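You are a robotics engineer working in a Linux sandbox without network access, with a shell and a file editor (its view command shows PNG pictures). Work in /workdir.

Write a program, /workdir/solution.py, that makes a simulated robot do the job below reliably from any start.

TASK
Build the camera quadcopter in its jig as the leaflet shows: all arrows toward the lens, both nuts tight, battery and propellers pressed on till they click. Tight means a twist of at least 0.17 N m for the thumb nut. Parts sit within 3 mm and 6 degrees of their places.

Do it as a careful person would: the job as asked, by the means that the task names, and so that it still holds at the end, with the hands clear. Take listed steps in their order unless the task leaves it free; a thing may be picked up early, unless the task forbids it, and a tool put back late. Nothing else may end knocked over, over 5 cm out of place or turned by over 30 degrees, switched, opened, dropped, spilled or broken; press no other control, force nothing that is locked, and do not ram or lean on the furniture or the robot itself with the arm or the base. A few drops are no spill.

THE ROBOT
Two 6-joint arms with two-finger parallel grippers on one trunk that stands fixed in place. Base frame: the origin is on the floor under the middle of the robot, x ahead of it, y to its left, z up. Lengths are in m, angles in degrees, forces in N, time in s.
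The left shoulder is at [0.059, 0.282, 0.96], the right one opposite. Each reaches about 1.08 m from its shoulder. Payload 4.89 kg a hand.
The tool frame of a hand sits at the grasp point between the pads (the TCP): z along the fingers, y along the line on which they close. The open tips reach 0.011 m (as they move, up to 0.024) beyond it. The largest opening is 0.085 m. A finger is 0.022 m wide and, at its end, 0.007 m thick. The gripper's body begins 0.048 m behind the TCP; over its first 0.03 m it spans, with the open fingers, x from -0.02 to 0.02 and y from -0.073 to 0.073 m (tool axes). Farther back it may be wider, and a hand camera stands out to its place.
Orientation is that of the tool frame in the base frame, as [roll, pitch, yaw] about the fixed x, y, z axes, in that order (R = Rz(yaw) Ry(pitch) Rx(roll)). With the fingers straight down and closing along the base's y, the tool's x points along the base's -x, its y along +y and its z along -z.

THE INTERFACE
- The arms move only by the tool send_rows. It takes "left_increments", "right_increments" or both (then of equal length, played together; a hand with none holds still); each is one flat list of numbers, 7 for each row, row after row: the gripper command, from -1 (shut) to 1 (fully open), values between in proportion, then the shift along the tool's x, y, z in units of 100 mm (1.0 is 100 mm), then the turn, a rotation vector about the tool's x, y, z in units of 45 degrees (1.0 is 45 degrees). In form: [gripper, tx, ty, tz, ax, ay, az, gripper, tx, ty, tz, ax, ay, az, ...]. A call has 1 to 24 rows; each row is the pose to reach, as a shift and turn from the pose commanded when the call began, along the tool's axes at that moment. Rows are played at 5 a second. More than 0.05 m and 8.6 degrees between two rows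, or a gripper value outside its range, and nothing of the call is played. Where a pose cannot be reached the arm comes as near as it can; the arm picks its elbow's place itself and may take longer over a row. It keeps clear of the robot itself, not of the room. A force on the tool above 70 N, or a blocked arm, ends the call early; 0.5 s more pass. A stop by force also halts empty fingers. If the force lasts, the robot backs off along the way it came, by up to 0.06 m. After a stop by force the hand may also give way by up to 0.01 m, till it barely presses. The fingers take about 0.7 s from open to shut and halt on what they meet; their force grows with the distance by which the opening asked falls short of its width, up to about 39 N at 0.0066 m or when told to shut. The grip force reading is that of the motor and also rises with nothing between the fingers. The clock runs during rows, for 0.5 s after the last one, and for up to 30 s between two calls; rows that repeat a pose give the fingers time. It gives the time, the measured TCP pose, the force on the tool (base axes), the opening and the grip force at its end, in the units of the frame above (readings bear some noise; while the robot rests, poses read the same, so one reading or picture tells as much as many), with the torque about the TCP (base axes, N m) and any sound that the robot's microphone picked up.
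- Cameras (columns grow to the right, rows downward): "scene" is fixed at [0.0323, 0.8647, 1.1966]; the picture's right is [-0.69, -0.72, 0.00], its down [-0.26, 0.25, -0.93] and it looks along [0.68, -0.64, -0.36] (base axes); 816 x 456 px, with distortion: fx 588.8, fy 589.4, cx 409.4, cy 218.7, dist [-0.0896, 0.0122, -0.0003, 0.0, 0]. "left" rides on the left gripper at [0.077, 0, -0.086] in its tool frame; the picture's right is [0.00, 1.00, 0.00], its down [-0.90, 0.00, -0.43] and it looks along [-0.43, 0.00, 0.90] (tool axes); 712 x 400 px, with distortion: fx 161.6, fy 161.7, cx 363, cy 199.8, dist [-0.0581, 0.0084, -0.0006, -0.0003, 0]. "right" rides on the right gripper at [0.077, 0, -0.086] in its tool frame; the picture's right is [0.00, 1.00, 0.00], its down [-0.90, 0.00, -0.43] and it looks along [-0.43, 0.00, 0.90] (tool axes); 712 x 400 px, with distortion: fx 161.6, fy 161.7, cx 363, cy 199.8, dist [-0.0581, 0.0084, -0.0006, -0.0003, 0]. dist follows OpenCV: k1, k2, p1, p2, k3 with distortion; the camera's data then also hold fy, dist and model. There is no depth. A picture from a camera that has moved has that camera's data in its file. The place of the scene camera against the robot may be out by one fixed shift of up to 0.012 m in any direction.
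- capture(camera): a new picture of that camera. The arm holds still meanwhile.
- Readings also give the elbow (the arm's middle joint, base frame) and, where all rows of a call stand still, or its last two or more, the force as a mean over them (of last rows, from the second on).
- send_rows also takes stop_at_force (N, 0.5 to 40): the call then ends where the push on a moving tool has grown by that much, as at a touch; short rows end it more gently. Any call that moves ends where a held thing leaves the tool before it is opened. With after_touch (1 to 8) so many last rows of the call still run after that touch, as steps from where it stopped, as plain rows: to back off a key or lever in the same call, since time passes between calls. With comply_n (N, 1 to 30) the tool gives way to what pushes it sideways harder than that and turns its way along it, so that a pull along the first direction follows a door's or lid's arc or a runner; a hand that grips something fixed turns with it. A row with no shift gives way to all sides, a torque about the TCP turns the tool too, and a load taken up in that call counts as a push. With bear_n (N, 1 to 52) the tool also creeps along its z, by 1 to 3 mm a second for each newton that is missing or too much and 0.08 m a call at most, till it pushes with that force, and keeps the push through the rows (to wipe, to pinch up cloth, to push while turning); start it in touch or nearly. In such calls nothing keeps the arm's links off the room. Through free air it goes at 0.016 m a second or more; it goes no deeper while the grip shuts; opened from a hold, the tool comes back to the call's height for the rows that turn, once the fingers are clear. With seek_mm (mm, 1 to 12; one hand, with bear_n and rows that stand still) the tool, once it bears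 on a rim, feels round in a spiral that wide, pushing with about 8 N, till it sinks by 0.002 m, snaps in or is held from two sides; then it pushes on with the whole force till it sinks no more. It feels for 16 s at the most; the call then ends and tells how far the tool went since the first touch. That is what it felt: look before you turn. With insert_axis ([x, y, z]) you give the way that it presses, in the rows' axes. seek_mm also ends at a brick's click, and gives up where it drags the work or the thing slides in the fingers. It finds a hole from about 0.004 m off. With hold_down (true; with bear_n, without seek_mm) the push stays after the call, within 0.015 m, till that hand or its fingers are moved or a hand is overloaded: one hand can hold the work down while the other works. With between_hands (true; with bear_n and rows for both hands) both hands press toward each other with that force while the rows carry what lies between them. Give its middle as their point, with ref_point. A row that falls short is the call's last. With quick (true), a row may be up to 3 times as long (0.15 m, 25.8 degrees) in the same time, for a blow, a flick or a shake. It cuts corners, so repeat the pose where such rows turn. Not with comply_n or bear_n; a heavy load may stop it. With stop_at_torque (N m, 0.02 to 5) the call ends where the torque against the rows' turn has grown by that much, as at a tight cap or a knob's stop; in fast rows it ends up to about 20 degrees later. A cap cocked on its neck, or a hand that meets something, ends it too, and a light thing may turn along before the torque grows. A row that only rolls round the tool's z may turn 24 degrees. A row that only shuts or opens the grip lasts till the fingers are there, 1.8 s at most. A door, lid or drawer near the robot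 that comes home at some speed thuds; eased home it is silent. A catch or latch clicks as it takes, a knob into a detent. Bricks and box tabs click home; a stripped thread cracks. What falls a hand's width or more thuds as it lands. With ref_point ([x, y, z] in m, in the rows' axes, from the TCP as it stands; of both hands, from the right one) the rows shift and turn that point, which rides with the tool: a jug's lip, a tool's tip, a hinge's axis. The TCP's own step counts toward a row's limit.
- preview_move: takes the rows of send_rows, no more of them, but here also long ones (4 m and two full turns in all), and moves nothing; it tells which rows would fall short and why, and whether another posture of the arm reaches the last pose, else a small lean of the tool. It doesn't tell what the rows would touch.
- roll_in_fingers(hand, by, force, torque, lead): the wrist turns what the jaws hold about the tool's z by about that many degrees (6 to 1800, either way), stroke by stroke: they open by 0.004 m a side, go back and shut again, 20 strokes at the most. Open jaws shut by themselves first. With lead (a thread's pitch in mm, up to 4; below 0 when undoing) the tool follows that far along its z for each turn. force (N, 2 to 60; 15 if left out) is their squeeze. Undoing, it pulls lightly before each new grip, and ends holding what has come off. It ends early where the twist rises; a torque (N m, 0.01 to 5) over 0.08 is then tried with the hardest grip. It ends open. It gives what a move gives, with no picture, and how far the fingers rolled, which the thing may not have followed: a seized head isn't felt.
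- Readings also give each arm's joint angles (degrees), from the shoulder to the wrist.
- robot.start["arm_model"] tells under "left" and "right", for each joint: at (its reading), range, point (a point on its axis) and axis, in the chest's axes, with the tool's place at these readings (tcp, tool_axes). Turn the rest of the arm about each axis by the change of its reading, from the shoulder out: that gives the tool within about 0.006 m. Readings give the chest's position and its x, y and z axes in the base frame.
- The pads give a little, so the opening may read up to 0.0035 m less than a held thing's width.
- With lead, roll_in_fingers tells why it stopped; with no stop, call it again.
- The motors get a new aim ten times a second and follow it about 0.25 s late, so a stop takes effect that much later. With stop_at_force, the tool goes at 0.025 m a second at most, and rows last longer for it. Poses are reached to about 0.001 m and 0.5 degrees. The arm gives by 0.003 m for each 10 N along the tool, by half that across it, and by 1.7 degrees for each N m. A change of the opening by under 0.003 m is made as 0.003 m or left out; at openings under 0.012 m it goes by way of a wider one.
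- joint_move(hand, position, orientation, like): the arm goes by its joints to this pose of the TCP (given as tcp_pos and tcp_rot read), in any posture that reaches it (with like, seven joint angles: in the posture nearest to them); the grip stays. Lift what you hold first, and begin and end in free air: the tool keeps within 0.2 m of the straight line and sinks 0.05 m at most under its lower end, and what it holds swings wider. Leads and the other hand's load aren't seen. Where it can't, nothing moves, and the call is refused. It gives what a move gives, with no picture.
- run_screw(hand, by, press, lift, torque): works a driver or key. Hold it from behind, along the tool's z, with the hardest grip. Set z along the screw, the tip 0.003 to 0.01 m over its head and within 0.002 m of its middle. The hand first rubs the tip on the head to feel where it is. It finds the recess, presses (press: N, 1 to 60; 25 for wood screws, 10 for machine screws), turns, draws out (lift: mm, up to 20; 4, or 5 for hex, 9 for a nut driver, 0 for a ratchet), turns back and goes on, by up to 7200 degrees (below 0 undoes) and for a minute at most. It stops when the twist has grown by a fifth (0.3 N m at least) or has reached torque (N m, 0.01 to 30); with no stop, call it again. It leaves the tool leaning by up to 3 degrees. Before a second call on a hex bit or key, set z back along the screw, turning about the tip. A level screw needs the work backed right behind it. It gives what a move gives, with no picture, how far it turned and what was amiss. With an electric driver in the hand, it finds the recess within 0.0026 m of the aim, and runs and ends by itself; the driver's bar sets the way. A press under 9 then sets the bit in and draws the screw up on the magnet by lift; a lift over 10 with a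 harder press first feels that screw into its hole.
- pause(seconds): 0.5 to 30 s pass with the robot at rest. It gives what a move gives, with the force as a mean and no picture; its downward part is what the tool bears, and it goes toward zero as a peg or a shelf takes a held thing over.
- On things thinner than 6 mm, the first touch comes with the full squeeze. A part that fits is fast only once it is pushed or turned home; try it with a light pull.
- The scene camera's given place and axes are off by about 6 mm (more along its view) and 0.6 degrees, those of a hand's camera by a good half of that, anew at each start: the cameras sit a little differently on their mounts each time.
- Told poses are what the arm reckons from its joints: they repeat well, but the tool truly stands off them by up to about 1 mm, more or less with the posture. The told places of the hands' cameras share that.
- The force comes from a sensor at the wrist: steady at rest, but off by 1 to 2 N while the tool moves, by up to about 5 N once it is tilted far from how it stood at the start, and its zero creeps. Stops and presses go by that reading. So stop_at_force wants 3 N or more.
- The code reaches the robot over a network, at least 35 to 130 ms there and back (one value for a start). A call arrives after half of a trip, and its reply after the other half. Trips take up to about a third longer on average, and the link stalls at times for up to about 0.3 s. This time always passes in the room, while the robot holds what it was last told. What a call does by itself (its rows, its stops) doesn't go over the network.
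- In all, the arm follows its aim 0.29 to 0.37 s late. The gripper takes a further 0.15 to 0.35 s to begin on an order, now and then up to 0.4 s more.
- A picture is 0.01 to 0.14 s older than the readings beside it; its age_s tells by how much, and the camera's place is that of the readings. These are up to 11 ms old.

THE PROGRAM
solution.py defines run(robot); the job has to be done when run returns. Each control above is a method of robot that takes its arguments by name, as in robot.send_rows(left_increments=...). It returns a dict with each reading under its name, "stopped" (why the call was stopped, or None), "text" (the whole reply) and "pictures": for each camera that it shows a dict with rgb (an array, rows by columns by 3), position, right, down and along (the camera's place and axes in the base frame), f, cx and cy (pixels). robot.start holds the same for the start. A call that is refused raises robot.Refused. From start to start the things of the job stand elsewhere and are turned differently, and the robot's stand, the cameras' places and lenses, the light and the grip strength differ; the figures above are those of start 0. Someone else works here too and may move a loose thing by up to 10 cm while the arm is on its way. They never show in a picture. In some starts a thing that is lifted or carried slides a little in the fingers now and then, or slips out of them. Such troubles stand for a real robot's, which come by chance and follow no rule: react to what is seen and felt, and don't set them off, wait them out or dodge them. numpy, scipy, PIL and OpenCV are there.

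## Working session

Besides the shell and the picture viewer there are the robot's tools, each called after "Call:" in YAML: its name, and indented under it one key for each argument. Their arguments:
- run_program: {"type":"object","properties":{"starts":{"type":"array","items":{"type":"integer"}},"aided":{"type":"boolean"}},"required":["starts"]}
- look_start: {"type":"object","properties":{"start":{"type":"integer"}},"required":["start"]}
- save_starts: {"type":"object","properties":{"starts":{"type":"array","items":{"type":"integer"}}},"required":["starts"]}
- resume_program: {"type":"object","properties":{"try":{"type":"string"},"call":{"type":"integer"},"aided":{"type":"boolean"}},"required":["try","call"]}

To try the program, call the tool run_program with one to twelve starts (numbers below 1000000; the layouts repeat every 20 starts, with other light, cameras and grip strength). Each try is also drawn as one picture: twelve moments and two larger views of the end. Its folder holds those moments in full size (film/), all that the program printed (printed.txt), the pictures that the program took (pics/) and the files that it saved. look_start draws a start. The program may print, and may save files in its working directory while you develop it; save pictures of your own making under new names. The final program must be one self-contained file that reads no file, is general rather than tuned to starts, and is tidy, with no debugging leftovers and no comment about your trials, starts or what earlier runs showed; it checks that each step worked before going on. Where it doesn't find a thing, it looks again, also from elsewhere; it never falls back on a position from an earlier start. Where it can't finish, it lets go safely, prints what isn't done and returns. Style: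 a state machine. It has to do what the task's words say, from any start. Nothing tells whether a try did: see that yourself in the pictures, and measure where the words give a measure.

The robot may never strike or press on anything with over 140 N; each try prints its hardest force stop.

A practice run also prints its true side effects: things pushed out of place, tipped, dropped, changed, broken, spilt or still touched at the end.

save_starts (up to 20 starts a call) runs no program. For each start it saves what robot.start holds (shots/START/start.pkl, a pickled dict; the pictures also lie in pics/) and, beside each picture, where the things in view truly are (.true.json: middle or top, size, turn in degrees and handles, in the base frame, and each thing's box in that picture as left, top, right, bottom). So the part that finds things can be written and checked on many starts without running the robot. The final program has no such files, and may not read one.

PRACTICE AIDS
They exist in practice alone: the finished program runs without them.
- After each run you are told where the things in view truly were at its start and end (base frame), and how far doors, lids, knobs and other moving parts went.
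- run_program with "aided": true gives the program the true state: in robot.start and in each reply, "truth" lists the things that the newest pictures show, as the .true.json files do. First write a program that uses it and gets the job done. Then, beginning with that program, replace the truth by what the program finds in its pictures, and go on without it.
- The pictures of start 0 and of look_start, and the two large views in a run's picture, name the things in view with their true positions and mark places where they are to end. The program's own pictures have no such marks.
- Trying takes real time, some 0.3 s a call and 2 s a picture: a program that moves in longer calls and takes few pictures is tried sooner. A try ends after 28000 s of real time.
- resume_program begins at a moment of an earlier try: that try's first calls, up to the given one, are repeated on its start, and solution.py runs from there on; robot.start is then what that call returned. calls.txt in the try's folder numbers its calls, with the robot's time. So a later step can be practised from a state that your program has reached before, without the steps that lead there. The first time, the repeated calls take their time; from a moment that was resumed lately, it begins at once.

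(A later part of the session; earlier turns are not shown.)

```bash
cd /workdir && cat dev/src/e_tumble.py && cat dev/detect.py && nproc && free -g
```

```text
from e_search import *  # DEV


# ---------------------------------------------------------------- finding a part that may lie any way up

QUARTER_TURNS = Rotation.create_group("O").as_matrix()


class Surprise:
    """How much better each colour explains the pixels of a view than the known things do."""

    def __init__(self, view, colours, known, box):
        pixels = view.project(np.array(list(itertools.product(*np.linspace(*box, 5).T))))
        self.view, self.low = view, np.clip(pixels.min(0), 0, view.size - 2).astype(int)
        high = np.clip(pixels.max(0), self.low + 2, view.size).astype(int)
        grid = np.stack(np.meshgrid(*map(np.arange, self.low, high)), -1)
        self.rays, self.shape, tints = view.rays(grid), grid.shape[:2], view.tint_at(grid)
        self.depth = (view.eye[2] - box[0][2]) / np.maximum(-self.rays[:, 2], 1e-3)
        expected = np.full(len(self.rays), "table", "U6")
        for model, pose in view.screens + [(thing.model, thing.pose) for thing in known]:
            rows, self.depth[rows], expected[rows] = self.cover(model, pose)
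        near = {colour: ndimage.maximum_filter((expected == colour).reshape(self.shape), 7 if colour == "hand" else 3)
                for colour in set(expected)}
        self.depth[near.pop("hand", np.zeros(self.shape, bool)).ravel()] = 0
        explained = np.max([CHANCES[colour][tints] * patch for colour, patch in near.items()] + [0 * tints], axis=0)
        self.gains = {colour: (CHANCES[colour][tints] - explained).ravel().astype(np.float32) for colour in colours}

    def cover(self, model, pose):
        """The pixels at which a model would stand in front of all that is known, with its depth and colour there."""
        to_centre = apply(pose, model.centre) - self.view.eye
        rows = np.flatnonzero(to_centre @ to_centre - (self.rays @ to_centre) ** 2 < model.radius ** 2)
        depth, which, face = model.cast(apply(inverse(pose), self.view.eye), self.rays[rows] @ pose[:3, :3])
        front = depth < self.depth[rows]
        return rows[front], depth[front], model.colours(which, face)[front]

    def credit(self, model, pose):
        """The area that a model at a pose explains better than it was, less that which it explains worse."""
        rows, depth, colours = self.cover(model, pose)
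        areas = (depth * (self.rays[rows] @ self.view.pose[:3, 2]) ** 1.5) ** 2 / self.view.focal.prod()
        return sum(areas[colours == colour] @ gains[rows[colours == colour]] for colour, gains in self.gains.items())

    def seen(self, points):
        """Those of the points that no known thing hides, and their pixels."""
        pixels = np.rint(self.view.project(points) - self.low).astype(int)
        rows = np.flatnonzero(((pixels >= 0) & (pixels < self.shape[::-1])).all(1))
        cells = pixels[rows, 1] * self.shape[1] + pixels[rows, 0]
        clear = np.linalg.norm(points[rows] - self.view.eye, axis=1) < self.depth[cells] + MM
        return rows[clear], cells[clear]


class Rummage:
    """A search through all poses of one kind within a box over the table."""

    STEP = 2.5 * MM

    def __init__(self, kind, views, known, centre, half, rim):
        self.kind, self.views, self.known, self.table = kind, views, known, centre[2]
        self.chance, patches = np.random.default_rng(0), kind.model.patches
        self.points = np.vstack(list(patches.values())) - kind.model.centre
        self.layers = np.repeat(np.arange(len(patches)), [len(points) for points in patches.values()])
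        grid = plan_grid(centre, half, self.STEP).transpose(1, 0, 2)[:, :, None] + np.outer(np.arange(-1, 48), Z) * self.STEP
        self.low, voxels = grid[0, 0, 0], grid.reshape(-1, 3)
        box = np.r_[self.low[:2], self.table], grid[-1, -1, -1]
        self.surprises = {view: Surprise(view, patches, known, box) for view in views}
        total, weights = np.zeros((len(patches), len(voxels)), np.float32), np.full(len(voxels), 1e-6, np.float32)
        for view, surprise in self.surprises.items():
            drop, aside = view.eye[2] - self.table, np.linalg.norm(grid[:, :, 0, :2] - view.eye[:2], axis=2)
            near = np.flatnonzero(np.broadcast_to((aside < 1.4 * drop)[..., None], grid.shape[:3]))
            weight = (1 + (aside.ravel()[near // grid.shape[2]] / drop) ** 2) ** -2
            rows, cells = surprise.seen(voxels[near])
            total[:, near[rows]] += weight[rows] * [gains[cells] for gains in surprise.gains.values()]
            weights[near] += 0.4 * weight
            weights[near[rows]] += 0.6 * weight[rows]
        self.volume = (total / (weights + 0.3)).reshape(-1, *grid.shape[:3])
        self.volume[:, inset(rim, grid[:, :, 0]) < 0] = -1
        self.volume[:, [0, -1]] = self.volume[:, :, [0, -1]] = self.volume[..., [0, -1]] = -0.5

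    def match(self, volume, rotations, centres):
        places = self.points @ rotations.transpose(0, 2, 1) + (centres - self.low)[:, None]
        cells = np.moveaxis((places / self.STEP + 0.5).astype(np.int32), -1, 0)
        return volume.ravel()[np.ravel_multi_index((self.layers, *cells), volume.shape, mode="clip")].mean(1)

    def climb(self, volume, rotations, centres, strides, keep=None, freedom=1):
        """Let poses wander uphill by random strides. Gives the best of them, in order."""
        matches = self.match(volume, rotations, centres)
        levers = np.sqrt(np.sum(self.points ** 2) / len(self.points) - np.mean(self.points ** 2, axis=0))
        for stride in strides:
            steps = self.chance.normal(size=(2, len(centres), 3)) * stride * self.chance.uniform(0.1, 1, (2, len(centres), 1))
            tried = rotations @ Rotation.from_rotvec(freedom * steps[0] / levers).as_matrix(), centres + steps[1]
            better = (tried_matches := self.match(volume, *tried)) > matches
            rotations[better], centres[better], matches[better] = tried[0][better], tried[1][better], tried_matches[better]
        best = np.argsort(-matches)[:keep]
        return rotations[best], centres[best]

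    def distinct(self, rotations, centres, count):
        """The first few poses that differ from one another."""
        ahead = rotations[:, :, 0] * bool(self.kind.period)
        ahead = ahead if self.kind.period == 360 else (ahead[:, :, None] * ahead[:, None]).reshape(-1, 9)
        traits, chosen = np.c_[centres / 0.012, rotations[:, :, 2] / 0.6, ahead / 0.6], []
        for i, trait in enumerate(traits):
            if len(chosen) < count and np.all(np.linalg.norm(traits[chosen] - trait, axis=1) > 1):
                chosen.append(i)
        return rotations[chosen], centres[chosen]

    def swarm(self, count, freedom):
        """The best of many poses that are thrown at the clues and may turn about the axes that freedom picks."""
        clues = np.argpartition(-self.volume.ravel(), 3000)[:3000]
        odds = self.volume.ravel()[clues].astype(float).clip(0.01) ** 3
        layers, *cells = np.unravel_index(self.chance.choice(clues, count, p=odds / odds.sum()), self.volume.shape)
        anchors = (self.chance.random((count, len(self.layers))) * (layers[:, None] == self.layers)).argmax(1)
        rotations = Rotation.from_rotvec(self.chance.normal(0, 9, (count, 3)) * freedom).as_matrix()
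        centres = self.low + np.transpose(cells) * self.STEP - np.einsum("nij,nj->ni", rotations, self.points[anchors])
        size, blurred = 0.3 * self.kind.model.radius, ndimage.gaussian_filter(self.volume, (0, 1.2, 1.2, 1.2))
        for rounds, stride, keep in ((8, size, count // 4), (20, size / 2, count // 12), (50, 2 * MM, None)):
            rotations, centres = self.climb(blurred, rotations, centres, [stride] * rounds, keep, freedom)
        return self.distinct(rotations, centres, 8)

    def poses(self):
        """The poses that fit the colours best: upright ones, and free ones that are tried on all their sides."""
        rotations, centres = self.swarm(12000, 1)
        axis = np.eye(3)[np.abs(rotations[0, 2]).argmax()]
        level = align(rotations[0] @ axis * np.sign(rotations[0, 2] @ axis), Z) @ rotations[0] @ QUARTER_TURNS
        groups = [self.swarm(3000, Z), self.climb(self.volume, level, np.tile(centres[0], (len(level), 1)), []),
                  self.climb(self.volume, (rotations[:, None] @ QUARTER_TURNS).reshape(-1, 3, 3),
                             np.repeat(centres, len(level), 0), np.geomspace(3 * MM, MM, 120))]
        return [frame(rotation, centre - rotation @ self.kind.model.centre)
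                for group in groups for rotation, centre in zip(*self.distinct(*group, 14))]

    def weigh(self, thing, views):
        """The colours and the edges that a thing accounts for, and how far it is from resting on anything."""
        outlines = [Outline(view, thing.model, thing.pose, screens_near(thing, self.known)).measure(1.5) for view in views]
        gap = min([thing.skin[:, 2].min() - self.table] + [other.gap(thing.skin).min() for other in neighbours(thing, self.known)])
        return (np.mean([self.surprises[view].credit(thing.model, thing.pose) for view in views]),
                (support(outlines) - 0.3) * sum(outline.trust.sum() for outline in outlines) / len(views), abs(gap))

    def best(self, hints):
        """The likeliest thing, at one of the hinted poses or any other, if there is a likely one."""
        things, weights = [], []
        for pose in [*hints, *self.poses()]:
            views = best_views(self.views, apply(pose, self.kind.model.centre), 5)
            thing = views and refine(Thing(self.kind.model, pose, self.kind), views, self.known, self.table, (6, 4, 3, 2, 1.5))
            if thing and thing.quality > DOUBTFUL and overlap(thing, self.known) < 0.15:
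                things.append(thing)
                weights.append(self.weigh(thing, views))
        self.tried = []  # DEV
        if not things:
            return None
        colours, edges, gaps = np.transpose(weights)
        merits = (2 * colours / max(colours.max(), 0.15 * self.kind.model.radius ** 2) + 0.7 * edges / max(edges.max(), 1) - 0.07 * np.minimum(gaps / MM, 5)
                  + [0.08 * (tilt(thing.pose) < 30) for thing in things])
        self.tried = sorted(zip(merits, weights, things), key=lambda t: -t[0])  # DEV
        note("rummage", self.kind.name, [(round(float(m), 2), round(t.quality, 2), round(c[0] * 1e6), round(tilt(t.pose))) for m, c, t in self.tried[:4]])  # DEV
        best = merits.argmax()
        return things[best] if colours[best] > 0 or things[best].quality > PLAUSIBLE else None
import sys; sys.path[:0]=['/workdir/dev']
from common import *
from f_jig import *
cv2.setNumThreads(1)
OFF={ARM:0,GREEN:0,ORANGE:0}
from j_look import *
from fake import Fake
def detect(s):
    V,J=survey(f'00{7 if s<52 else 6}_start{s}'); [v.balance(J) for v in V]
    w=World([Hand(Fake(s%20,[]),x) for x in('left','right')]); L=Lookout(w,Planner(w)); w.jig=Thing(JIG,J); w.fixtures=[Thing(UNSEEN,J)]
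    L.map_table(V); L.find_parts(V,apply(J,(-.03,0,0)),(.27,.6),True)
    return V,w.things()
if __name__=='__main__':
  for s in map(int,sys.argv[1:]):
    t=time.time(); V,known=detect(s); TR=truth(s); txt=f'{s} {time.time()-t:.0f}s'
    for k in TRAYS+PARTS:
        mine=[t for t in known if t.kind is k]; txt+=' '+k.name[:3]+':'+'MISSING'*(k.count-len(mine))
        for t in mine:
            tt=[u for u in TR if u['name'].endswith(k.name)]; txt+=f'{t.quality*100:.0f}'*(t.quality<.55)+'?'*t.doubtful
            if tt:
                u=min(tt,key=lambda u:np.linalg.norm(u['centre']-t.centre)); e=np.linalg.norm(u['centre']-t.centre)*1000
                tilt=angle_between(t.pose[:3,2],Z); dy=(heading(t.pose)-u['yaw']-OFF.get(k,-90)+(k.period or 1)/2)%(k.period or 1)-(k.period or 1)/2
                if (e>2.5 or abs(tilt-u['tilt'])>4 or (abs(dy)>3 and k not in TRAYS)) and (e<30 or len(tt)==k.count): txt+=f'(e{e:.0f} y{dy:.0f} t{tilt:.0f}/{u["tilt"]})'
            txt+=','
    print(txt,flush=True)
    pickle.dump([(t.kind.name if t.kind else None,t.pose,t.quality) for t in known],open(f'/workdir/dev/found/{s%20}.pkl','wb'))
2
               total        used        free      shared  buff/cache   available
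Mem:               3           0           3           0           0           3
Swap:              0           0           0
```

```bash
cd /workdir && cat dev/src/k_job.py dev/exp/harness.py
```

```text
from j_look import *  # DEV


# ---------------------------------------------------------------- the job

class Job:
    """The state machine: each state does one thing, checks it, and returns the next state."""

    TWIST = 0.26     # N m on the nuts
    PATIENCE = 10    # setbacks borne without a part being fitted
    EFFORT = 45      # moves planned without a part being fitted

    def __init__(self, robot):
        self.robot = robot
        self.world = World([Hand(robot, side) for side in ("left", "right")])
        self.planner = Planner(self.world)
        self.lookout = Lookout(self.world, self.planner)
        self.steps = self.planner.steps  # DEV
        self.move = self.seat = None
        self.surveyed = self.mounted = self.fast = False
        self.setbacks = self.efforts = self.searches = self.unfound = self.aims = self.fastenings = self.put_downs = 0

    def run(self, state):
        while state:
            TAG[:] = [state.__name__, self.move and self.move.part.kind.name]  # DEV
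            note(f"== {state.__name__} t={max(h.reply['time'] for h in self.world.hands):.0f} call={CALLS[0]} cpu={time.process_time():.0f}")  # DEV
            try:
                state = state()
            except (Setback, self.robot.Refused) as trouble:
                print(f"Setback in {state.__name__}: {trouble}")
                note(f"SETBACK {trouble}")  # DEV
                self.setbacks += 1
                state = self.recover if self.setbacks < self.PATIENCE else self.finish

    def survey(self):
        """Find the jig, learn the cameras' mounts, and find all that lies on the table."""
        world, views = self.world, []
        if not self.lookout.find_jig():
            raise Setback("the jig is not in sight")
        for hand in sorted(world.hands, key=lambda hand: np.linalg.norm(hand.base - world.jig.pose[:3, 3])):
            views += self.lookout.calibrate(hand, not views)
        self.lookout.map_table(views)
        self.lookout.find_parts(views, apply(world.jig.pose, (-0.03, 0, 0)), (0.27, 0.6), undisturbed=True)
        note("found", [(t.kind.name[:3], round(t.quality, 2)) for t in world.loose])  # DEV
        self.surveyed = True
        return self.choose

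    def choose(self):
        """Plan the next move for the earliest stage of the leaflet that is still open."""
        checkpoint(self)  # DEV
        self.efforts += 1
        if not self.planner.due() or self.efforts > self.EFFORT:
            return self.finish
        if any(part.doubtful for part in self.world.loose):
            return self.examine
        if sum(map(self.lookout.missing, PARTS)) > self.unfound:
            return self.search
        self.move = move = self.planner.next_move()
        if not move:
            return self.search
        note("choose", move.part.kind.name, "fit" if move.step else "relay", move.hand.side, move.cost, move.taking.grip.pitch, move.part.centre, move.leaving.tool[:3, 3], "tilts", np.array([tilt(move.part.pose), tilt(move.leaving.pose), 180 - tilt(move.taking.tool), 180 - tilt(move.leaving.tool)]).round())  # DEV
        if move.taking is move.leaving:
            self.seat, move.hand.clicks = move.leaving.pose, 0
            self.mount()
            return self.verify
        return self.take if self.planner.seen == (move.part, move.hand) else self.inspect

    def examine(self):
        """Make sure of a part that has fallen or toppled, or that showed badly from afar."""
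        self.planner.seen = None
        self.lookout.examine(next(part for part in self.world.loose if part.doubtful))
        return self.choose

    def search(self):
        """With a part lost or no move in sight, go over the whole table again, from other places than before."""
        self.searches += 1
        if self.searches > 4:
            return self.finish
        self.lookout.look_everywhere((0.06, -0.05, 0.02, -0.02)[self.searches - 1])
        self.planner.seen, self.unfound = None, sum(map(self.lookout.missing, PARTS))
        note("found", [(t.kind.name[:3], round(t.quality, 2)) for t in self.world.loose])  # DEV
        return self.choose

    def inspect(self):
        """See from near by that the part is still there, and just how it lies."""
        hand, part = self.move.hand, self.move.part
        hand.opening = self.move.taking.opening
        if self.lookout.inspect(hand, part, upright(self.move.taking.tool)):
            self.planner.seen = part, hand
        return self.choose

    def take(self):
        """Grip the part and lift it clear."""
        hand, part, taking = self.move.hand, self.move.part, self.move.taking
        self.planner.seen, self.aims, self.put_downs = None, 0, 0
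        hand.opening, way = taking.opening, taking.tool[:3, 2]
        self.world.travel(hand, shifted(taking.tool, -0.026 * way), settle=2)
        hand.feel(taking.tool, way, 4 * MM, 4)
        note("down", mmdeg(difference(hand.pose, taking.tool)), hand.force)  # DEV
        if hand.short_of(taking.tool, way) > 2.5 * MM:
            raise Setback(f"the fingers met something on their way to the {part.kind.name}")
        hand.set_opening(0)
        note("shut", hand.width / MM, taking.grip.width / MM, hand.force, hand.reply[hand.side + "_gripper_force"])  # DEV
        if abs(hand.width - taking.grip.width) > 2.5 * MM:
            raise Setback(f"the fingers did not close on the {part.kind.name} as they should")
        aside = difference(inverse(hand.pose) @ taking.tool, np.eye(4)) * [1, 0, 1, 0, 1, 0]
        hand.load, hand.held_width = part, hand.width
        hand.hold, hand.clicks = nudged(np.eye(4), aside) @ inverse(taking.grip.tool), 0
        self.lookout.learn_hold(hand, tilt(part.pose) < 1)
        gripped, rise = hand.pose, max(0.022, self.world.headroom(part, part.pose) + 6 * MM)
        if hand.feel(shifted(gripped, rise * Z), Z, 5 * MM, 6):
            hand.feel(gripped, -Z, 2 * MM, 6)
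            self.let_go(taking.opening)
            raise Setback(f"the {part.kind.name} did not come up freely")
        return self.aim if self.move.step else self.set_down

    def let_go(self, opening):
        hand = self.move.hand
        hand.load = None
        if hand.opening < opening:
            hand.set_opening(opening)
        hand.back_off(0.03)

    def set_down(self):
        """Stand the held part on the free place chosen for it."""
        hand, part, leaving = self.move.hand, self.move.part, self.move.leaving
        self.world.travel(hand, shifted(leaving.pose @ inverse(hand.hold), 0.022 * Z), settle=2)
        self.lookout.watch_hold(hand, [hand.look().balance(self.world.jig.pose)])
        goal = leaving.pose @ inverse(hand.hold)
        hand.feel(shifted(goal, -4 * MM * Z), -Z, 2 * MM, 3.5)
        note("set", mmdeg(difference(hand.pose, goal)), hand.force)  # DEV
        part.doubtful = max(tilt(part.pose), 10 * tilt(leaving.pose)) > ASKEW
        rotation = leaving.pose[:3, :3]
        rotation = align(rotation @ part.model.settled(-rotation[2]), -Z) @ rotation
        part.pose = shifted(lying(part.model, rotation), np.r_[apply(leaving.pose, part.model.centre)[:2], self.world.table])
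        self.let_go(leaving.opening)
        return self.choose

    def aim(self):
        """Carry the part to its seat, and measure the two against each other."""
        hand, part, step = self.move.hand, self.move.part, self.move.step
        self.aims += 1
        views = self.lookout.views_beside(hand, shifted(self.move.leaving.pose @ inverse(hand.hold), (step.entry + 6 * MM) * Z))
        self.lookout.watch_hold(hand, views)
        self.seat = self.lookout.measure_seat(step, views, part, lambda view: view.tool @ hand.hold) @ self.move.leaving.pose
        return self.insert

    def insert(self):
        """Lower the part over its guides, feeling for them where it is stopped short."""
        hand, part, step = self.move.hand, self.move.part, self.move.step
        goal = self.seat @ inverse(hand.hold)
        above = shifted(goal, (step.entry + 5 * MM) * Z)
        self.world.go(hand, above)
        line, sought = goal, np.inf
        while True:
            hand.feel(shifted(line, -3 * MM * Z), -Z, 1.5 * MM, step.push)
            if step.rest < hand.short_of(goal, -Z) < step.rest + 4 * MM:
                note("first", mmdeg(difference(hand.pose, goal)), hand.force)  # DEV
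                hand.feel(shifted(line, -3 * MM * Z), -Z, 0.7 * MM, step.push + 3)
            short = hand.short_of(goal, -Z)
            note("felt", mmdeg(difference(hand.pose, goal)), hand.force)  # DEV
            if short < step.rest:
                self.mount()
                return self.release if self.fast else self.screw if part.kind is NUT else self.push
            if short > min(sought - 2 * MM, step.entry + 2.5 * MM):
                break
            hand.seek(3)
            note("sought", mmdeg(difference(hand.pose, goal)), hand.force)  # DEV
            line, sought = shifted(hand.pose, -hand.short_of(goal, -Z) * Z), short
        hand.feel(shifted(hand.pose, hand.short_of(above, Z) * Z), Z, 5 * MM, 15)
        if self.aims > 1:
            raise Setback(f"the {part.kind.name} does not go onto its seat")
        return self.aim

    def mount(self):
        """From now on the part is on its seat, and is never lifted again: it might take the rest along."""
        part = self.move.part
        part.pose, self.move.hand.load, self.mounted = self.seat, None, True
        self.fast, self.fastenings = part.kind is not NUT and part.kind not in PRESSES, 0

    def push(self):
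        """Push the part down its seat while it is still in the fingers, for it to click home."""
        hand = self.move.hand
        if not hand.clicks:
            hand.feel(shifted(hand.pose, -0.016 * Z), -Z, 1.5 * MM, 26)
            note("pushed", mmdeg(difference(hand.pose, self.seat @ inverse(hand.hold))), hand.clicks)  # DEV
        return self.release

    def screw(self):
        """Run the nut down its stud till it bears the twist, and try that once more."""
        hand = self.move.hand
        spot = np.r_[hand.pose[:2, 3], self.seat[2, 3] + 8.3 * MM + tip_reach(24 * MM)]
        for _ in range(10):
            reply = hand.read(self.robot.roll_in_fingers(hand=hand.side, by=420, lead=1, torque=self.TWIST))
            note("rolled", (hand.pose[:3, 3] - spot) / MM, hand.width / MM, hand.force, tilt(hand.pose))  # DEV
            hand.opening, why = max(hand.width, 30 * MM), str(reply["stopped"])
            self.fast = "torque" in why and reply.get("fingers rolled", 0) < 45
            if self.fast or "nothing" in why:
                break
            if np.linalg.norm(hand.pose[:3, 3] - spot) > 0.8 * MM:
                hand.move(frame(hand.pose[:3, :3], spot))
        return self.release

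    def release(self):
        """Let go of the part on its seat."""
        self.let_go(max(self.move.leaving.opening, self.move.hand.width + 3 * MM * (self.move.part.kind is NUT)))
        return self.verify

    def verify(self):
        """See that the part is on its seat, and fast if it has to be. If it isn't there, it counts as loose again."""
        hand, part, step = self.move.hand, self.move.part, self.move.step
        views = self.lookout.close_views(hand, part, upright(hand.pose), 2)
        self.seat = self.lookout.measure_seat(step, views, part, lambda view: part.pose) @ self.move.leaving.pose
        screens = screens_near(part, self.world.things())
        pose, outlines = fit(part.model, self.seat, views, (5, 4, 3, 2, 1.5), (3 * MM, 4), screens)
        note("verify", mmdeg(difference(pose @ (m := frame(origin=part.model.centre)), self.seat @ m)), quality(outlines))  # DEV
        show(views, part.model, pose, screens)  # DEV
        if part.kind in PRESSES and hand.clicks or part.kind is NUT and self.fast:
            return self.record
        if quality(outlines) < 0.25:
            self.mounted = False
            self.world.loose.remove(part)
            self.lookout.look_round(hand, part.centre)
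            raise Setback(f"the {part.kind.name} is not to be seen on its seat")
        if not step.holds(pose, self.seat):
            part.pose, self.mounted = pose, False
            raise Setback(f"the {part.kind.name} does not sit on its seat")
        if self.fast:
            return self.record
        self.fastenings += 1
        if self.fastenings > 3:
            print(f"The {part.kind.name} is on its seat, but gave no sign of being fast.")
            return self.record
        return self.regrip if part.kind is NUT else self.press

    def regrip(self):
        """Bring the open fingers down round the nut on its stud."""
        hand, leaving = self.move.hand, self.move.leaving
        hand.opening, goal = 32 * MM, self.seat @ leaving.grip.tool
        self.world.go(hand, shifted(goal, 0.025 * Z), settle=2)
        if hand.feel(goal, -Z, 3 * MM, 4) and hand.short_of(goal, -Z) > 3 * MM:
            raise Setback("the fingers met something on their way to the thumb nut")
        return self.screw

    def press(self):
        """Press the part home with the fingertips, till it clicks."""
        hand, part, planner = self.move.hand, self.move.part, self.planner
        poses = [(self.seat @ frame(turn(Z, yaw)), 0) for yaw in part.kind.spins]
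        accesses = planner.reachable(PRESSES[part.kind], poses, 0.02, [hand])
        for access in accesses:
            access.cost += access.grip.cost + angle_between(access.tool[:3, 0], hand.pose[:3, 0]) / 90
        pressing = min(accesses, key=lambda access: access.cost, default=None)
        if not pressing:
            raise Setback(f"the {part.kind.name} can't be pressed from here")
        hand.opening = pressing.grip.width
        self.world.go(hand, shifted(pressing.tool, 0.016 * Z), settle=2)
        for force in (26, 38):
            if not hand.clicks:
                hand.feel(shifted(pressing.tool, -0.017 * Z), -Z, 1.5 * MM, force)
                note("pressed", force, mmdeg(difference(hand.pose, pressing.tool)), hand.force, hand.clicks, hand.width / MM)  # DEV
        proud = hand.short_of(pressing.tool, -Z)
        hand.move(shifted(pressing.tool, 0.02 * Z))
        if not hand.clicks and part.kind is BATTERY and proud > 2.5 * MM:
            part.pose, self.mounted = shifted(self.seat, proud * Z), False
            raise Setback("the battery does not go down between its clips")
        return self.record if hand.clicks else self.verify

    def record(self):
        """Count the step as done."""
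        part, step = self.move.part, self.move.step
        part.pose, step.part, self.mounted = self.move.leaving.pose, part, False
        self.world.loose.remove(part)
        self.world.seated.append(part)
        self.setbacks = self.efforts = self.searches = 0
        return self.choose

    def recover(self):
        """After a setback: put down what is held, or get the fingers clear and see what has become of the part."""
        self.planner.seen = None
        if not self.surveyed:
            return self.survey
        if not self.move:
            return self.choose
        hand, part, world = self.move.hand, self.move.part, self.world
        hand.read(self.robot.pause(seconds=1))
        if hand.load and hand.gripping() and self.put_downs < 2:
            self.put_downs += 1
            self.move = self.planner.putting_down(self.move) or self.move
            if not self.move.step:
                return self.set_down
        lost, hand.load = hand.load, None
        if hand.opening == 0:
            hand.set_opening(max(hand.width + 5 * MM, self.move.taking.opening))
        if hand.pose[2, 3] < world.table + 0.12:
            hand.back_off(0.03)
        if lost:
            world.loose.remove(part)
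            self.lookout.look_round(hand, hand.pose[:3, 3])
        return self.verify if self.mounted else self.choose

    def finish(self):
        """Put down what is still held, take the hands away, and say what is left undone."""
        world = self.world
        for hand in world.hands if world.jig else ():
            try:
                if hand.load and self.recover() == self.set_down:
                    self.set_down()
                world.park(hand)
            except (Setback, self.robot.Refused) as trouble:
                print(f"The {hand.side} hand stays where it is: {trouble}")
        undone = [step.kind.name for step in self.planner.steps if not step.part]
        print("Not fitted: " + ", ".join(undone) if undone else "The quadcopter is built.")
import pickle, time, os, json, traceback, re
CONF = json.load(open('/workdir/dev/conf.json'))
KINDS = {k.name: k for k in TRAYS + PARTS}
class Done(BaseException): pass
class Counting:
    def __init__(s, robot): s.r = robot; s.start = robot.start; s.Refused = robot.Refused
    def __getattr__(s, name):
        def call(**kw):
            CALLS[0] += 1
            out = getattr(s.r, name)(**kw)
            if name != 'capture' and (out.get('stopped') or name != 'send_rows' or 'bear_n' in kw or re.search('sound|heard', out['text'], re.I)):
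                note('   >', CALLS[0], name, {k: v for k, v in kw.items() if 'incr' not in k and 'axis' not in k}, brief(out))
            return out
        return call
def brief(out):
    return ' | '.join(l for l in out['text'].split('\n') if not re.match(r'(left|right|chest|time)[_ :]', l)).replace('the force on the tool changed by as much as was asked', 'F').replace("; the commanded pose now lies on the row's line, as far along as the tool got", '')[:420]
def sound(hand): return ''
def checkpoint(job):
    w = job.world; n = sum(bool(s.part) for s in job.steps)
    pack = lambda L: [(t.kind.name if t.kind else 'leaflet', t.pose, t.quality) for t in L]
    if job.planner.seen: return
    pickle.dump(dict(start={k: job.robot.start[k] for k in ('arm_model', 'chest position')}, call=CALLS[0], jig=w.jig.pose, rim=w.rim, fixtures=pack(w.fixtures), seated=pack(w.seated), loose=pack(w.loose),
                     hands=[(h.mount, h.bias, h.opening) for h in w.hands], steps=[w.seated.index(s.part) if s.part else None for s in job.steps]), open(f'ck{CALLS[0]}.pkl', 'wb'))
    note('CHECKPOINT', CALLS[0], 'seated', n)
    if n >= CONF.get('stop', 99): raise Done
def restore(job, ck):
    w = job.world
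    unpack = lambda L: [Thing(KINDS[n].model if n in KINDS else LEAFLET, T, KINDS.get(n)) for n, T, q in L]
    w.jig, w.rim, w.fixtures, w.seated, w.loose = Thing(JIG, ck['jig']), ck['rim'], unpack(ck['fixtures']), unpack(ck['seated']), unpack(ck['loose'])
    for h, v in zip(w.hands, ck['hands']): h.mount, h.bias, h.opening = v
    for s, i in zip(job.steps, ck['steps']): s.part = None if i is None else w.seated[i]
    for h in w.hands: h.read(job.robot.start)
    CALLS[0] = ck['call']
def run(robot):
    t0 = time.time(); robot = Counting(robot); ck = None
    if robot.start['time'] > 0:
        ck = pickle.load(open(CONF['resume'], 'rb'))
        robot.start = {**ck['start'], **robot.start}
        if 'left_tcp_pos' not in robot.start: robot.start = {**robot.start, **robot.pause(seconds=0.5)}; ck['call'] += 1
    job = Job(robot)
    try:
        if ck: restore(job, ck)
        if ck: job.surveyed = True
        if 'pre' in globals(): pre(job)
        job.run(job.choose if ck else job.survey)
    except Done: pass
    except Exception: note(traceback.format_exc()); print(traceback.format_exc()[-500:])
    open('log.txt', 'w').write('\n'.join(LOG) + '\n')
    pickle.dump(RECORD, open('log.pkl', 'wb')); pickle.dump(SHOWN, open('shown.pkl', 'wb'))
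    print('real', round(time.time() - t0), 'cpu', round(time.process_time()), 'seated', len(job.world.seated))
```

```bash
cd /workdir && cat dev/src/i_plan.py
```

```text
from h_world import *  # DEV


# ---------------------------------------------------------------- how each part is held, and where it goes

class Grip:
    """A way to hold a part: how the tool is turned in the part's frame, and where the fingertips end (mm)."""

    def __init__(self, rotation, tip, width, cost, pitch=0):
        self.tool = frame(rotation, tip * MM - tip_reach(width * MM) * rotation[:, 2])
        self.width, self.pitch, self.cost = width * MM, pitch, cost
        self.down = -Z


def grip_from_above(spot, width, yaw, pitch, cost, aside=0.0):
    """A grip whose pads reach down to a spot (mm), turned by yaw and pitched about their line."""
    rotation = turn(Z, yaw) @ DOWN @ turn(Y, pitch)
    rising = rotation[:, 0] * np.sign(rotation[2, 0])
    tip = np.array(spot) + aside * rotation[:, 0] + rising * (6, 6, 11.2)
    return Grip(rotation, tip, width, cost + abs(pitch) / 12, abs(pitch))


def grips(spots, width, yaws, cost=0.0, pitches=(0, 12, 24, 36), aside=0.0):
    """Grips at each of the spots, the earlier spots preferred."""
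    return [grip_from_above(spot, width, yaw, pitch, cost + 0.25 * rank, aside) for rank, spot in enumerate(spots)
            for yaw in yaws for pitch in sorted({sign * p for p in pitches for sign in (-1, 1)})]


ONE, ACROSS, SQUARE, ROUND = (0,), (0, 180), (0, 90, 180, 270), range(0, 360, 20)
BOARD_GRIPS = grips([(0, 0, 1.5), (0, 0, 3.5)], 40.2, ACROSS) + grips([(0, 0, 1.5), (0, 0, 3.5)], 40.2, (90, 270), 0.5)
HUB_GRIPS = grips([(0, 0, 1.5), (0, 0, 3.5), (0, 0, 5.5)], 14, ONE)
GRIPS = {ARM: grips([(x, 0, low) for low in (1.5, 3.5) for x in (47, 42, 80, 30, 68)], 15.8, ACROSS)
              + grips([(MOTOR, 0, 14)], 29.4, ROUND, 4),
         CLAMP: grips([(x, 0, low) for x in (3, -3, 15, -15, 28, -28) for low in (-3, 0.6)], 56.2, ACROSS)
                + grips([(66, 0, 4)], 26.6, SQUARE, 4),
         SPEED: BOARD_GRIPS, FLIGHT: BOARD_GRIPS, GREEN: HUB_GRIPS, ORANGE: HUB_GRIPS,
         LENS: grips([(0, 0, 10), (0, 0, 13)], 19.6, ACROSS),
         SLEEVE: [grip for aside in (0, -4, 4) for grip in grips([(0, 0, 11)], 12.7, ONE, abs(aside) / 10, aside=aside)],
         DECK: grips([(0, 0, -2.5), (0, 0, 0.5), (6, 0, 0.5), (-6, 0, 0.5), (0, 0, 3)], 36.6, ACROSS),
         NUT: grips([(0, 0, 8.5), (0, 0, 5)], 24.6, ONE, pitches=(0, 3, 12, 24, 36)),
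         BATTERY: grips([(0, 0, 10), (8, 0, 10), (-8, 0, 10)], 29.6, ONE) + grips([(0, 0, 10)], 56.4, (90,), 4)}


def presses(top):
    """Ways to press on a part's top: the fingertips, a little apart, leave room for a shaft."""
    return [grip_from_above((0, 0, top), 8, 0, pitch, 0, 5 * np.sign(pitch)) for pitch in (0, 12, -12, 24, -24, 36, -36)]


PRESSES = {BATTERY: presses(22.3), GREEN: presses(13), ORANGE: presses(13)}

# The faces by which a part can be pinched from any side: the spot between them, the axis across them, and the width.
BOARD_FACES = [(offset * along + 4.6 * Z, axis, 40.2) for along, axis in ((X, Y), (Y, X)) for offset in (0, -11, 11)]
HUB_FACES = [((0, 0, 6.5), Y, 14), ((0, 0, 10.7), X, 14), ((0, 4.5, 6.5), Z, 13), ((0, -4.5, 6.5), Z, 13)]
FACES = {ARM: [((80, 0, 5), Y, 15.8), ((MOTOR, 0, 19), Y, 29.4), ((MOTOR, 0, 19), X, 29.4), ((75, 0, 5), Z, 10.3)],
         CLAMP: [((x, 0, 1.5), Y, 56.2) for x in (-42, 3, 66)] + [((-28, y, 1.5), Z, 3) for y in (-21, 21)],
         DECK: [((x, 0, 1.6), Y, 36.4) for x in (-44, 0, 60)] + [((-40, y, 1.6), Z, 3.2) for y in (-11, 11)],
         SPEED: BOARD_FACES, FLIGHT: BOARD_FACES, GREEN: HUB_FACES, ORANGE: HUB_FACES,
         LENS: [((0, 0, 11), Y, 19.6), ((5.2, 0, 13.7), X, 29.9), ((0, 0, 11), Z, 22)],
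         SLEEVE: [((0, 0, 13), Y, 12.7), ((0, 0, 20), Y, 12.7)],
         NUT: [((0, 0, 9), Y, 24.6), ((0, 0, 7), Z, 14)],
         BATTERY: [((x, 0, 11), Y, 29.6) for x in (0, -14, 14)] + [((0, 0, 11), X, 56.4)]}

# Directions that may point down, in the tool frame, when a part is let go; and errors that the outcome has to bear.
LEANS = np.array([(pitch, roll) for pitch in range(-70, 71, 5) for roll in (0, -25, 25, -50, 50)])
SPILLS = np.array([turn(Y, pitch) @ turn(X, roll) @ Z for pitch, roll in LEANS])
WOBBLES = np.array([np.eye(3)] + [turn(axis, 8) for axis in (X, -X, Y, -Y)])


@functools.lru_cache(maxsize=None)
def pinches(kind):
    """Grips from all round, each with the way down at which letting go leaves the part nearest to upright."""
    model, found = kind.model, []
    for (spot, axis, width), sign, angle, depth, aside in itertools.product(
            FACES[kind], (1, -1), range(0, 360, 15), (1.5, 4, 8), (0, -6, 6, -9.5, 9.5)):
        rotation = align(Y, sign * axis) @ turn(Y, angle)
        grip = Grip(rotation, spot + rotation @ (aside, 0, depth), width, 3 / depth + (aside / 8) ** 2)
        shapes = [hand_shape(round(width + spare)) for spare in (2.6, 9)]
        if min(shape.nearest(apply(inverse(grip.tool), model.skin), MM) for shape in shapes) < 0.4 * MM:
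            continue
        downs = SPILLS @ rotation.T
        hand = apply(grip.tool, np.vstack([shapes[0].vertices, WRIST.vertices]))
        room = (downs @ model.vertices.T).max(1) - (downs @ hand.T).max(1)
        rests = model.settled(SPILLS @ WOBBLES @ rotation.T)
        askew = np.degrees(np.arccos(np.clip(-rests[..., 2], -1, 1))).max(0)
        fall = np.maximum(0, model.stature(downs) - model.stature(rests[0])) / MM
        costs = 4 * (askew > 5) + askew / 15 + 0.9 * np.sqrt(fall) + (LEANS / (45, 25)) ** 2 @ (1, 1) + np.where(room > MM, 0, np.inf)
        if costs.min() < np.inf:
            grip.down, grip.cost = downs[costs.argmin()], grip.cost + costs.min()
            found.append(grip)
    return found


class Step:
    """One part to be fitted: its seat in the jig, and how far over it (mm) it meets its guides and may come to rest."""

    def __init__(self, stage, kind, seat, entry, rest=1.6, yaw=0.0, turns=None, pitch=36, push=4, carrier=None):
        self.stage, self.kind, self.entry, self.rest, self.pitch, self.push = stage, kind, entry * MM, rest * MM, pitch, push
        self.seat, self.turns = frame(turn(Z, yaw), np.array(seat) * MM), turns or kind.spins
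        self.carrier, self.part = carrier, None

    def place(self, world):
        return (self.carrier.part if self.carrier else world.jig).pose @ self.seat

    def holds(self, pose, seat):
        """Whether a part at this pose sits on the seat, if not yet fast."""
        off = difference(pose @ frame(origin=self.kind.model.centre), seat @ frame(origin=self.kind.model.centre))
        twist = np.degrees(abs(off[5])) if self.kind.period and not self.carrier else 0
        return np.linalg.norm(off[:2]) < 3 * MM and -6 * MM < off[2] < self.rest + 2 * MM and max(tilt(pose), twist) < 7


def leaflet_steps():
    arms = [Step(1, ARM, (0, 0, 18), 9.5, yaw=np.degrees(np.arctan2(j, i))) for i, j in CORNERS]
    return [*arms,
            Step(2, CLAMP, (0, 0, 28.4), 43.6),
            Step(3, SPEED, (0, 0, 31.5), 21),
            Step(4, LENS, (66, 0, 31.5), 8.2),
            Step(5, FLIGHT, (0, 0, 40.8), 12),
            *[Step(6, SLEEVE, (STUD * side, 0, 31.5), 40.5) for side in (-1, 1)],
            Step(7, DECK, (0, 0, 57.8), 14.2),
            *[Step(8, NUT, (STUD * side, 0, 61), 11, rest=6.5, pitch=3) for side in (-1, 1)],
            Step(9, BATTERY, (0, 0, 61), 8, rest=4.6, push=11),
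            *[Step(10, ORANGE if i == j else GREEN, (MOTOR, 0, 29.5), 14.5, rest=3.5, turns=range(0, 360, 30), carrier=arm)
              for (i, j), arm in zip(CORNERS, arms)]]


# ---------------------------------------------------------------- choosing what to do next

ASKEW = 25    # degrees of tilt from which a part has to be stood up before it can be fitted


class Access:
    """A hand with a grip on a part at some pose: what it costs, how wide the fingers may open, what is in the way."""

    def __init__(self, hand, grip, pose, cost):
        self.hand, self.grip, self.pose, self.cost = hand, grip, pose, cost
        self.tool = pose @ grip.tool
        self.opening, self.blockers = None, None


class Move:
    """A part's way from where it lies to a step's seat or, with no step, to a free place on the table."""

    def __init__(self, part, cost, taking, leaving, step=None):
        self.part, self.cost, self.taking, self.leaving, self.step = part, cost, taking, leaving, step
        self.hand = taking.hand


class Planner:
    """Finds hands, grips and free places by which a part can be taken and put."""

    BLOCKED, DETOUR, FRESH = 8, 4, 2    # costs: of a thing in the way, of a stop on the way, of a new look

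    def __init__(self, world):
        self.world, self.steps, self.seen = world, leaflet_steps(), None

    def due(self):
        """The open steps of the earliest stage that has any."""
        todo = [step for step in self.steps if not step.part]
        return [step for step in todo if step.stage == todo[0].stage]

    def reachable(self, grip_list, poses, rise=0.03, hands=None):
        """Every hand and grip that reaches one of the (pose, cost) pairs, the cheapest first."""
        options, pairs = [], list(itertools.product(poses, grip_list))
        tools = np.array([pose @ grip.tool for (pose, _), grip in pairs])
        lean = np.degrees(np.arccos(np.clip(-tools[:, 2, 2], -1, 1)))
        for hand in hands or self.world.hands:
            slack, roll = hand.posture(tools)
            slack = np.minimum(slack, hand.posture(frame(origin=rise * Z) @ tools)[0])
            strain = lean / 30 + np.maximum(0, 1 - slack / 0.05) + np.maximum(0, abs(roll) - 120) / 60 + abs(roll) / 1000
            options += [Access(hand, pairs[i][1], pairs[i][0][0], pairs[i][0][1] + strain[i])
                        for i in np.flatnonzero((slack > 3 * MM) & (lean < 73))]
        return sorted(options, key=lambda access: access.cost)

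    def check(self, access, part, margins):
        """Whether the fingers have room, if need be once loose things are cleared away; completes the access."""
        if access.blockers is None:
            world, tool, width = self.world, access.tool, access.grip.width
            access.blockers, shut, best = [], access.hand.bodies(tool, width), np.inf
            if world.height(shut) < 0.2 * MM:
                access.cost = np.inf
                return False
            within = 0.15 + 0.35 * np.hypot(*tool[:2, 2])
            fixed = world.cloud(world.things(part, *world.loose), tool[:3, 3], within + 0.1)
            loose = {thing: world.cloud([thing], tool[:3, 3], within) for thing in world.loose if thing is not part}
            for rank, margin in enumerate(margins):
                bodies = shut[:1] + access.hand.bodies(tool, width + 2 * margin)
                rooms = {thing: world.room(bodies, cloud, 3 * MM) for thing, cloud in loose.items() if len(cloud)}
                blockers = [thing for thing, room in rooms.items() if room < 0.6 * MM]
                room = min([world.room(bodies, fixed, 3 * MM)] + [rooms[thing] for thing in rooms if thing not in blockers])
                cost = 0.4 * rank + 0.3 * (3 - room / MM) + self.BLOCKED * len(blockers)
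                if room > 0.4 * MM and cost < best and world.height(bodies) > 0:
                    best, access.opening, access.blockers = cost, width + 2 * margin, blockers
                if best < 0.4 * (rank + 1):
                    break
            access.cost += best
        return access.cost < np.inf

    def in_the_way(self, part, pose, rise):
        """The loose things that a part would meet on its way straight up from a pose."""
        bodies = [(part.model, shifted(pose, lift * Z)) for lift in np.arange(rise, 0.045, 0.003)]
        return [thing for thing in self.world.loose if thing is not part
                and self.world.room(bodies, self.world.cloud([thing]), 2 * MM) < 1.5 * MM]

    def takings(self, part, pose=None, grip_list=None):
        poses = [((part.pose if pose is None else pose) @ twin, 0) for twin in part.kind.twins]
        accesses = self.reachable(grip_list or GRIPS[part.kind], poses)
        for access in accesses:
            access.cost += self.FRESH * (self.seen != (part, access.hand))
        return sorted(accesses, key=lambda access: access.cost)

    def can_take(self, access, part):
        return self.check(access, part, (5 * MM, 3.5 * MM, 2.2 * MM))

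    def can_leave(self, access, part):
        return self.check(access, part, (3 * MM, 1.8 * MM))

    def seatings(self, step):
        seat = step.place(self.world)
        poses = [(seat @ frame(turn(Z, yaw)), 0.02 * abs(wrap(2 * yaw)) * bool(step.carrier)) for yaw in step.turns]
        return self.reachable([grip for grip in GRIPS[step.kind] if grip.pitch <= step.pitch], poses, step.entry + 6 * MM)

    def cheapest(self, accesses, usable, part, limit=np.inf):
        """The access that costs least once its room is counted, if any is usable below the limit."""
        best = None
        for access in accesses:
            if access.cost < limit - 0.3 and usable(access, part) and access.cost < limit:
                best, limit = access, access.cost
        return best

    def best_move(self, part, takings, leavings, step=None):
        """The cheapest way, if any, to take a part and leave it again with one hand and grip."""
        best, limit, groups = None, np.inf, {}
        for side, accesses in enumerate((takings, leavings)):
            for access in accesses:
                groups.setdefault((access.hand, access.grip), ([], []))[side].append(access)
        pairs = [(grip.cost + ends[0][0].cost + ends[1][0].cost, grip, *ends)
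                 for (_, grip), ends in groups.items() if all(ends)]
        for least, grip, takings, leavings in sorted(pairs, key=lambda pair: pair[0]):
            if least > limit - 0.3:
                break
            taking = self.cheapest(takings, self.can_take, part, limit - grip.cost)
            leaving = taking and self.cheapest(leavings, self.can_leave, part, limit - grip.cost - taking.cost)
            if leaving:
                limit = grip.cost + taking.cost + leaving.cost
                best = Move(part, limit, taking, leaving, step)
        return best

    def free_places(self, part, down=-Z):
        """(pose, cost) pairs at which a part could stand on the bare table with this direction of its own pointing down."""
        world, step, places = self.world, 5 * MM, []
        grid = plan_grid(world.jig.pose[:3, 3], (0.45, 0.7), step)

        def cells(points):
            return tuple(np.clip(np.rint((points[..., k] - grid[0, 0, k]) / step), 0, grid.shape[1 - k] - 1).astype(int)
                         for k in (1, 0))

        bare = inset(world.rim, grid) > 0.015
        bare[cells(world.cloud(world.things(part)))] = False
        room, spots = ndimage.distance_transform_edt(bare) * step, grid[::4, ::4].reshape(-1, 3)
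        detour = sum(np.linalg.norm((spots - end)[:, :2], axis=1) for end in (part.centre, world.jig.pose[:3, 3]))
        strain = np.maximum(0, np.mean([np.linalg.norm((spots - hand.base)[:, :2], axis=1) for hand in world.hands], 0) - 0.66)
        for yaw in range(0, 360, 30):
            pose = lying(part.model, turn(Z, yaw) @ align(down, -Z))
            least = room[cells(spots[:, None] + apply(pose, part.model.skin[::7]))].min(1)
            costs = 2 * detour + 12 * strain + 60 * np.maximum(0, 0.045 - least)
            good = np.flatnonzero(least > 0.019)
            places += [(shifted(pose, spots[i]), costs[i]) for i in good[np.argsort(costs[good])][:150:3]]
        return sorted(places, key=lambda place: place[1])

    def relay(self, part, takings, onward=None):
        """A move to a free place; with onward (accesses to a seat), one from which the part can go on to that seat."""
        best, tries = None, 0
        for pose, cost in self.free_places(part) if self.cheapest(takings, self.can_take, part) else ():
            if best and (tries > 12 or cost > best.cost):
                break
            move = self.best_move(part, takings, self.reachable(GRIPS[part.kind], [(pose, cost)]))
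            if move and onward:
                sequel = self.best_move(part, self.takings(part, pose), onward)
                move.cost += sequel.cost - self.FRESH if sequel else np.inf
            tries += bool(best)
            if move and move.cost < (best.cost if best else np.inf):
                best = move
        return best

    def leaving_for(self, part, taking):
        """The best access by which a part, once taken so, can be left on a free place."""
        leavings = self.reachable([taking.grip], self.free_places(part, taking.grip.down), hands=[taking.hand])
        return self.cheapest(leavings, self.can_leave, part, self.BLOCKED + 4)

    def putting_down(self, move):
        """A move that takes the part now held to a free place instead."""
        leaving = self.leaving_for(move.part, move.taking)
        return leaving and not leaving.blockers and Move(move.part, leaving.cost, move.taking, leaving)

    def turning(self, part):
        """A move that leaves a part on a free place, as near upright as one grip can turn it."""
        takings = self.takings(part, grip_list=pinches(part.kind))
        for taking in takings:
            taking.cost += taking.grip.cost
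        takings.sort(key=lambda taking: taking.cost)
        for _ in range(12):
            taking = self.cheapest(takings, self.can_take, part)
            leaving = taking and self.leaving_for(part, taking)
            if leaving or not taking:
                return leaving and Move(part, taking.cost + leaving.cost, taking, leaving)
            takings = [other for other in takings if other.hand is not taking.hand
                       or angle_between(other.grip.tool[:3, 2], taking.grip.tool[:3, 2]) > 5 or other.grip.down @ taking.grip.down < 0.99]
        return None

    def clearing(self, part):
        """A move that gets a part out of the way."""
        return tilt(part.pose) < ASKEW and self.relay(part, self.takings(part)) or self.turning(part)

    def shut_in(self, move):
        """The loose things that could hardly be got at any more once a part is on its seat."""
        if not move.step:
            return []
        outline = cKDTree(apply(move.leaving.pose, move.part.model.skin)[:, :2])
        return [thing for thing in self.world.loose if thing is not move.part
                and (outline.query(thing.centre[:2])[0] < 0.035 or outline.query(thing.skin[:, :2])[0].min() < 5 * MM)]

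    def unhindered(self, move, waiting=()):
        """The move itself or, if loose things hinder it, a move that clears one of them away."""
        if not move:
            return None
        part, blockers = move.part, move.taking.blockers + move.leaving.blockers
        nuisances = self.in_the_way(part, part.pose, 4 * MM) + self.in_the_way(part, move.leaving.pose, 0) + self.shut_in(move)
        for thing in blockers + nuisances:
            clearing = thing not in waiting and self.unhindered(self.clearing(thing), (*waiting, part))
            if clearing:
                return clearing
        return None if blockers else move

    def staying(self, step):
        """A move of no length, if a loose part has come to lie on a step's seat."""
        for part in self.world.loose:
            seatings = self.seatings(step) if part.kind is step.kind and self.world.on_jig(part) else []
            near = [access for access in seatings if step.holds(part.pose, access.pose)]
            leaving = self.cheapest(near, self.can_leave, part)
            if leaving:
                return Move(part, 0, leaving, leaving, step)
        return None

    def next_move(self):
        """The move that does most for one of the steps that are due, if there is one."""
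        return next(filter(None, itertools.chain(map(self.staying, self.due()), map(self.move_for, self.due()))), None)

    def move_for(self, step):
        """The move that brings a step nearest to being done, if there is one."""
        world, seatings = self.world, self.seatings(step)
        strays = [thing for thing in world.loose if world.on_jig(thing)]
        for stray in strays:
            move = (stray.kind is not step.kind or tilt(stray.pose) > ASKEW) and self.unhindered(self.clearing(stray))
            if move:
                return move
        parts = [part for part in world.loose if part.kind is step.kind]
        takings = {part: self.takings(part) for part in parts if tilt(part.pose) < ASKEW}
        moves = list(filter(None, (self.best_move(part, takings[part], seatings, step) for part in takings)))
        if min((move.cost for move in moves), default=np.inf) > self.FRESH + self.DETOUR + 2:
            for move in filter(None, (self.relay(part, takings[part], seatings) for part in takings)):
                move.cost += self.DETOUR
                moves.append(move)
        moves.sort(key=lambda move: (move.part not in strays, move.cost))
        return next(filter(None, map(self.unhindered, itertools.chain(moves, map(self.turning, parts)))), None)
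```

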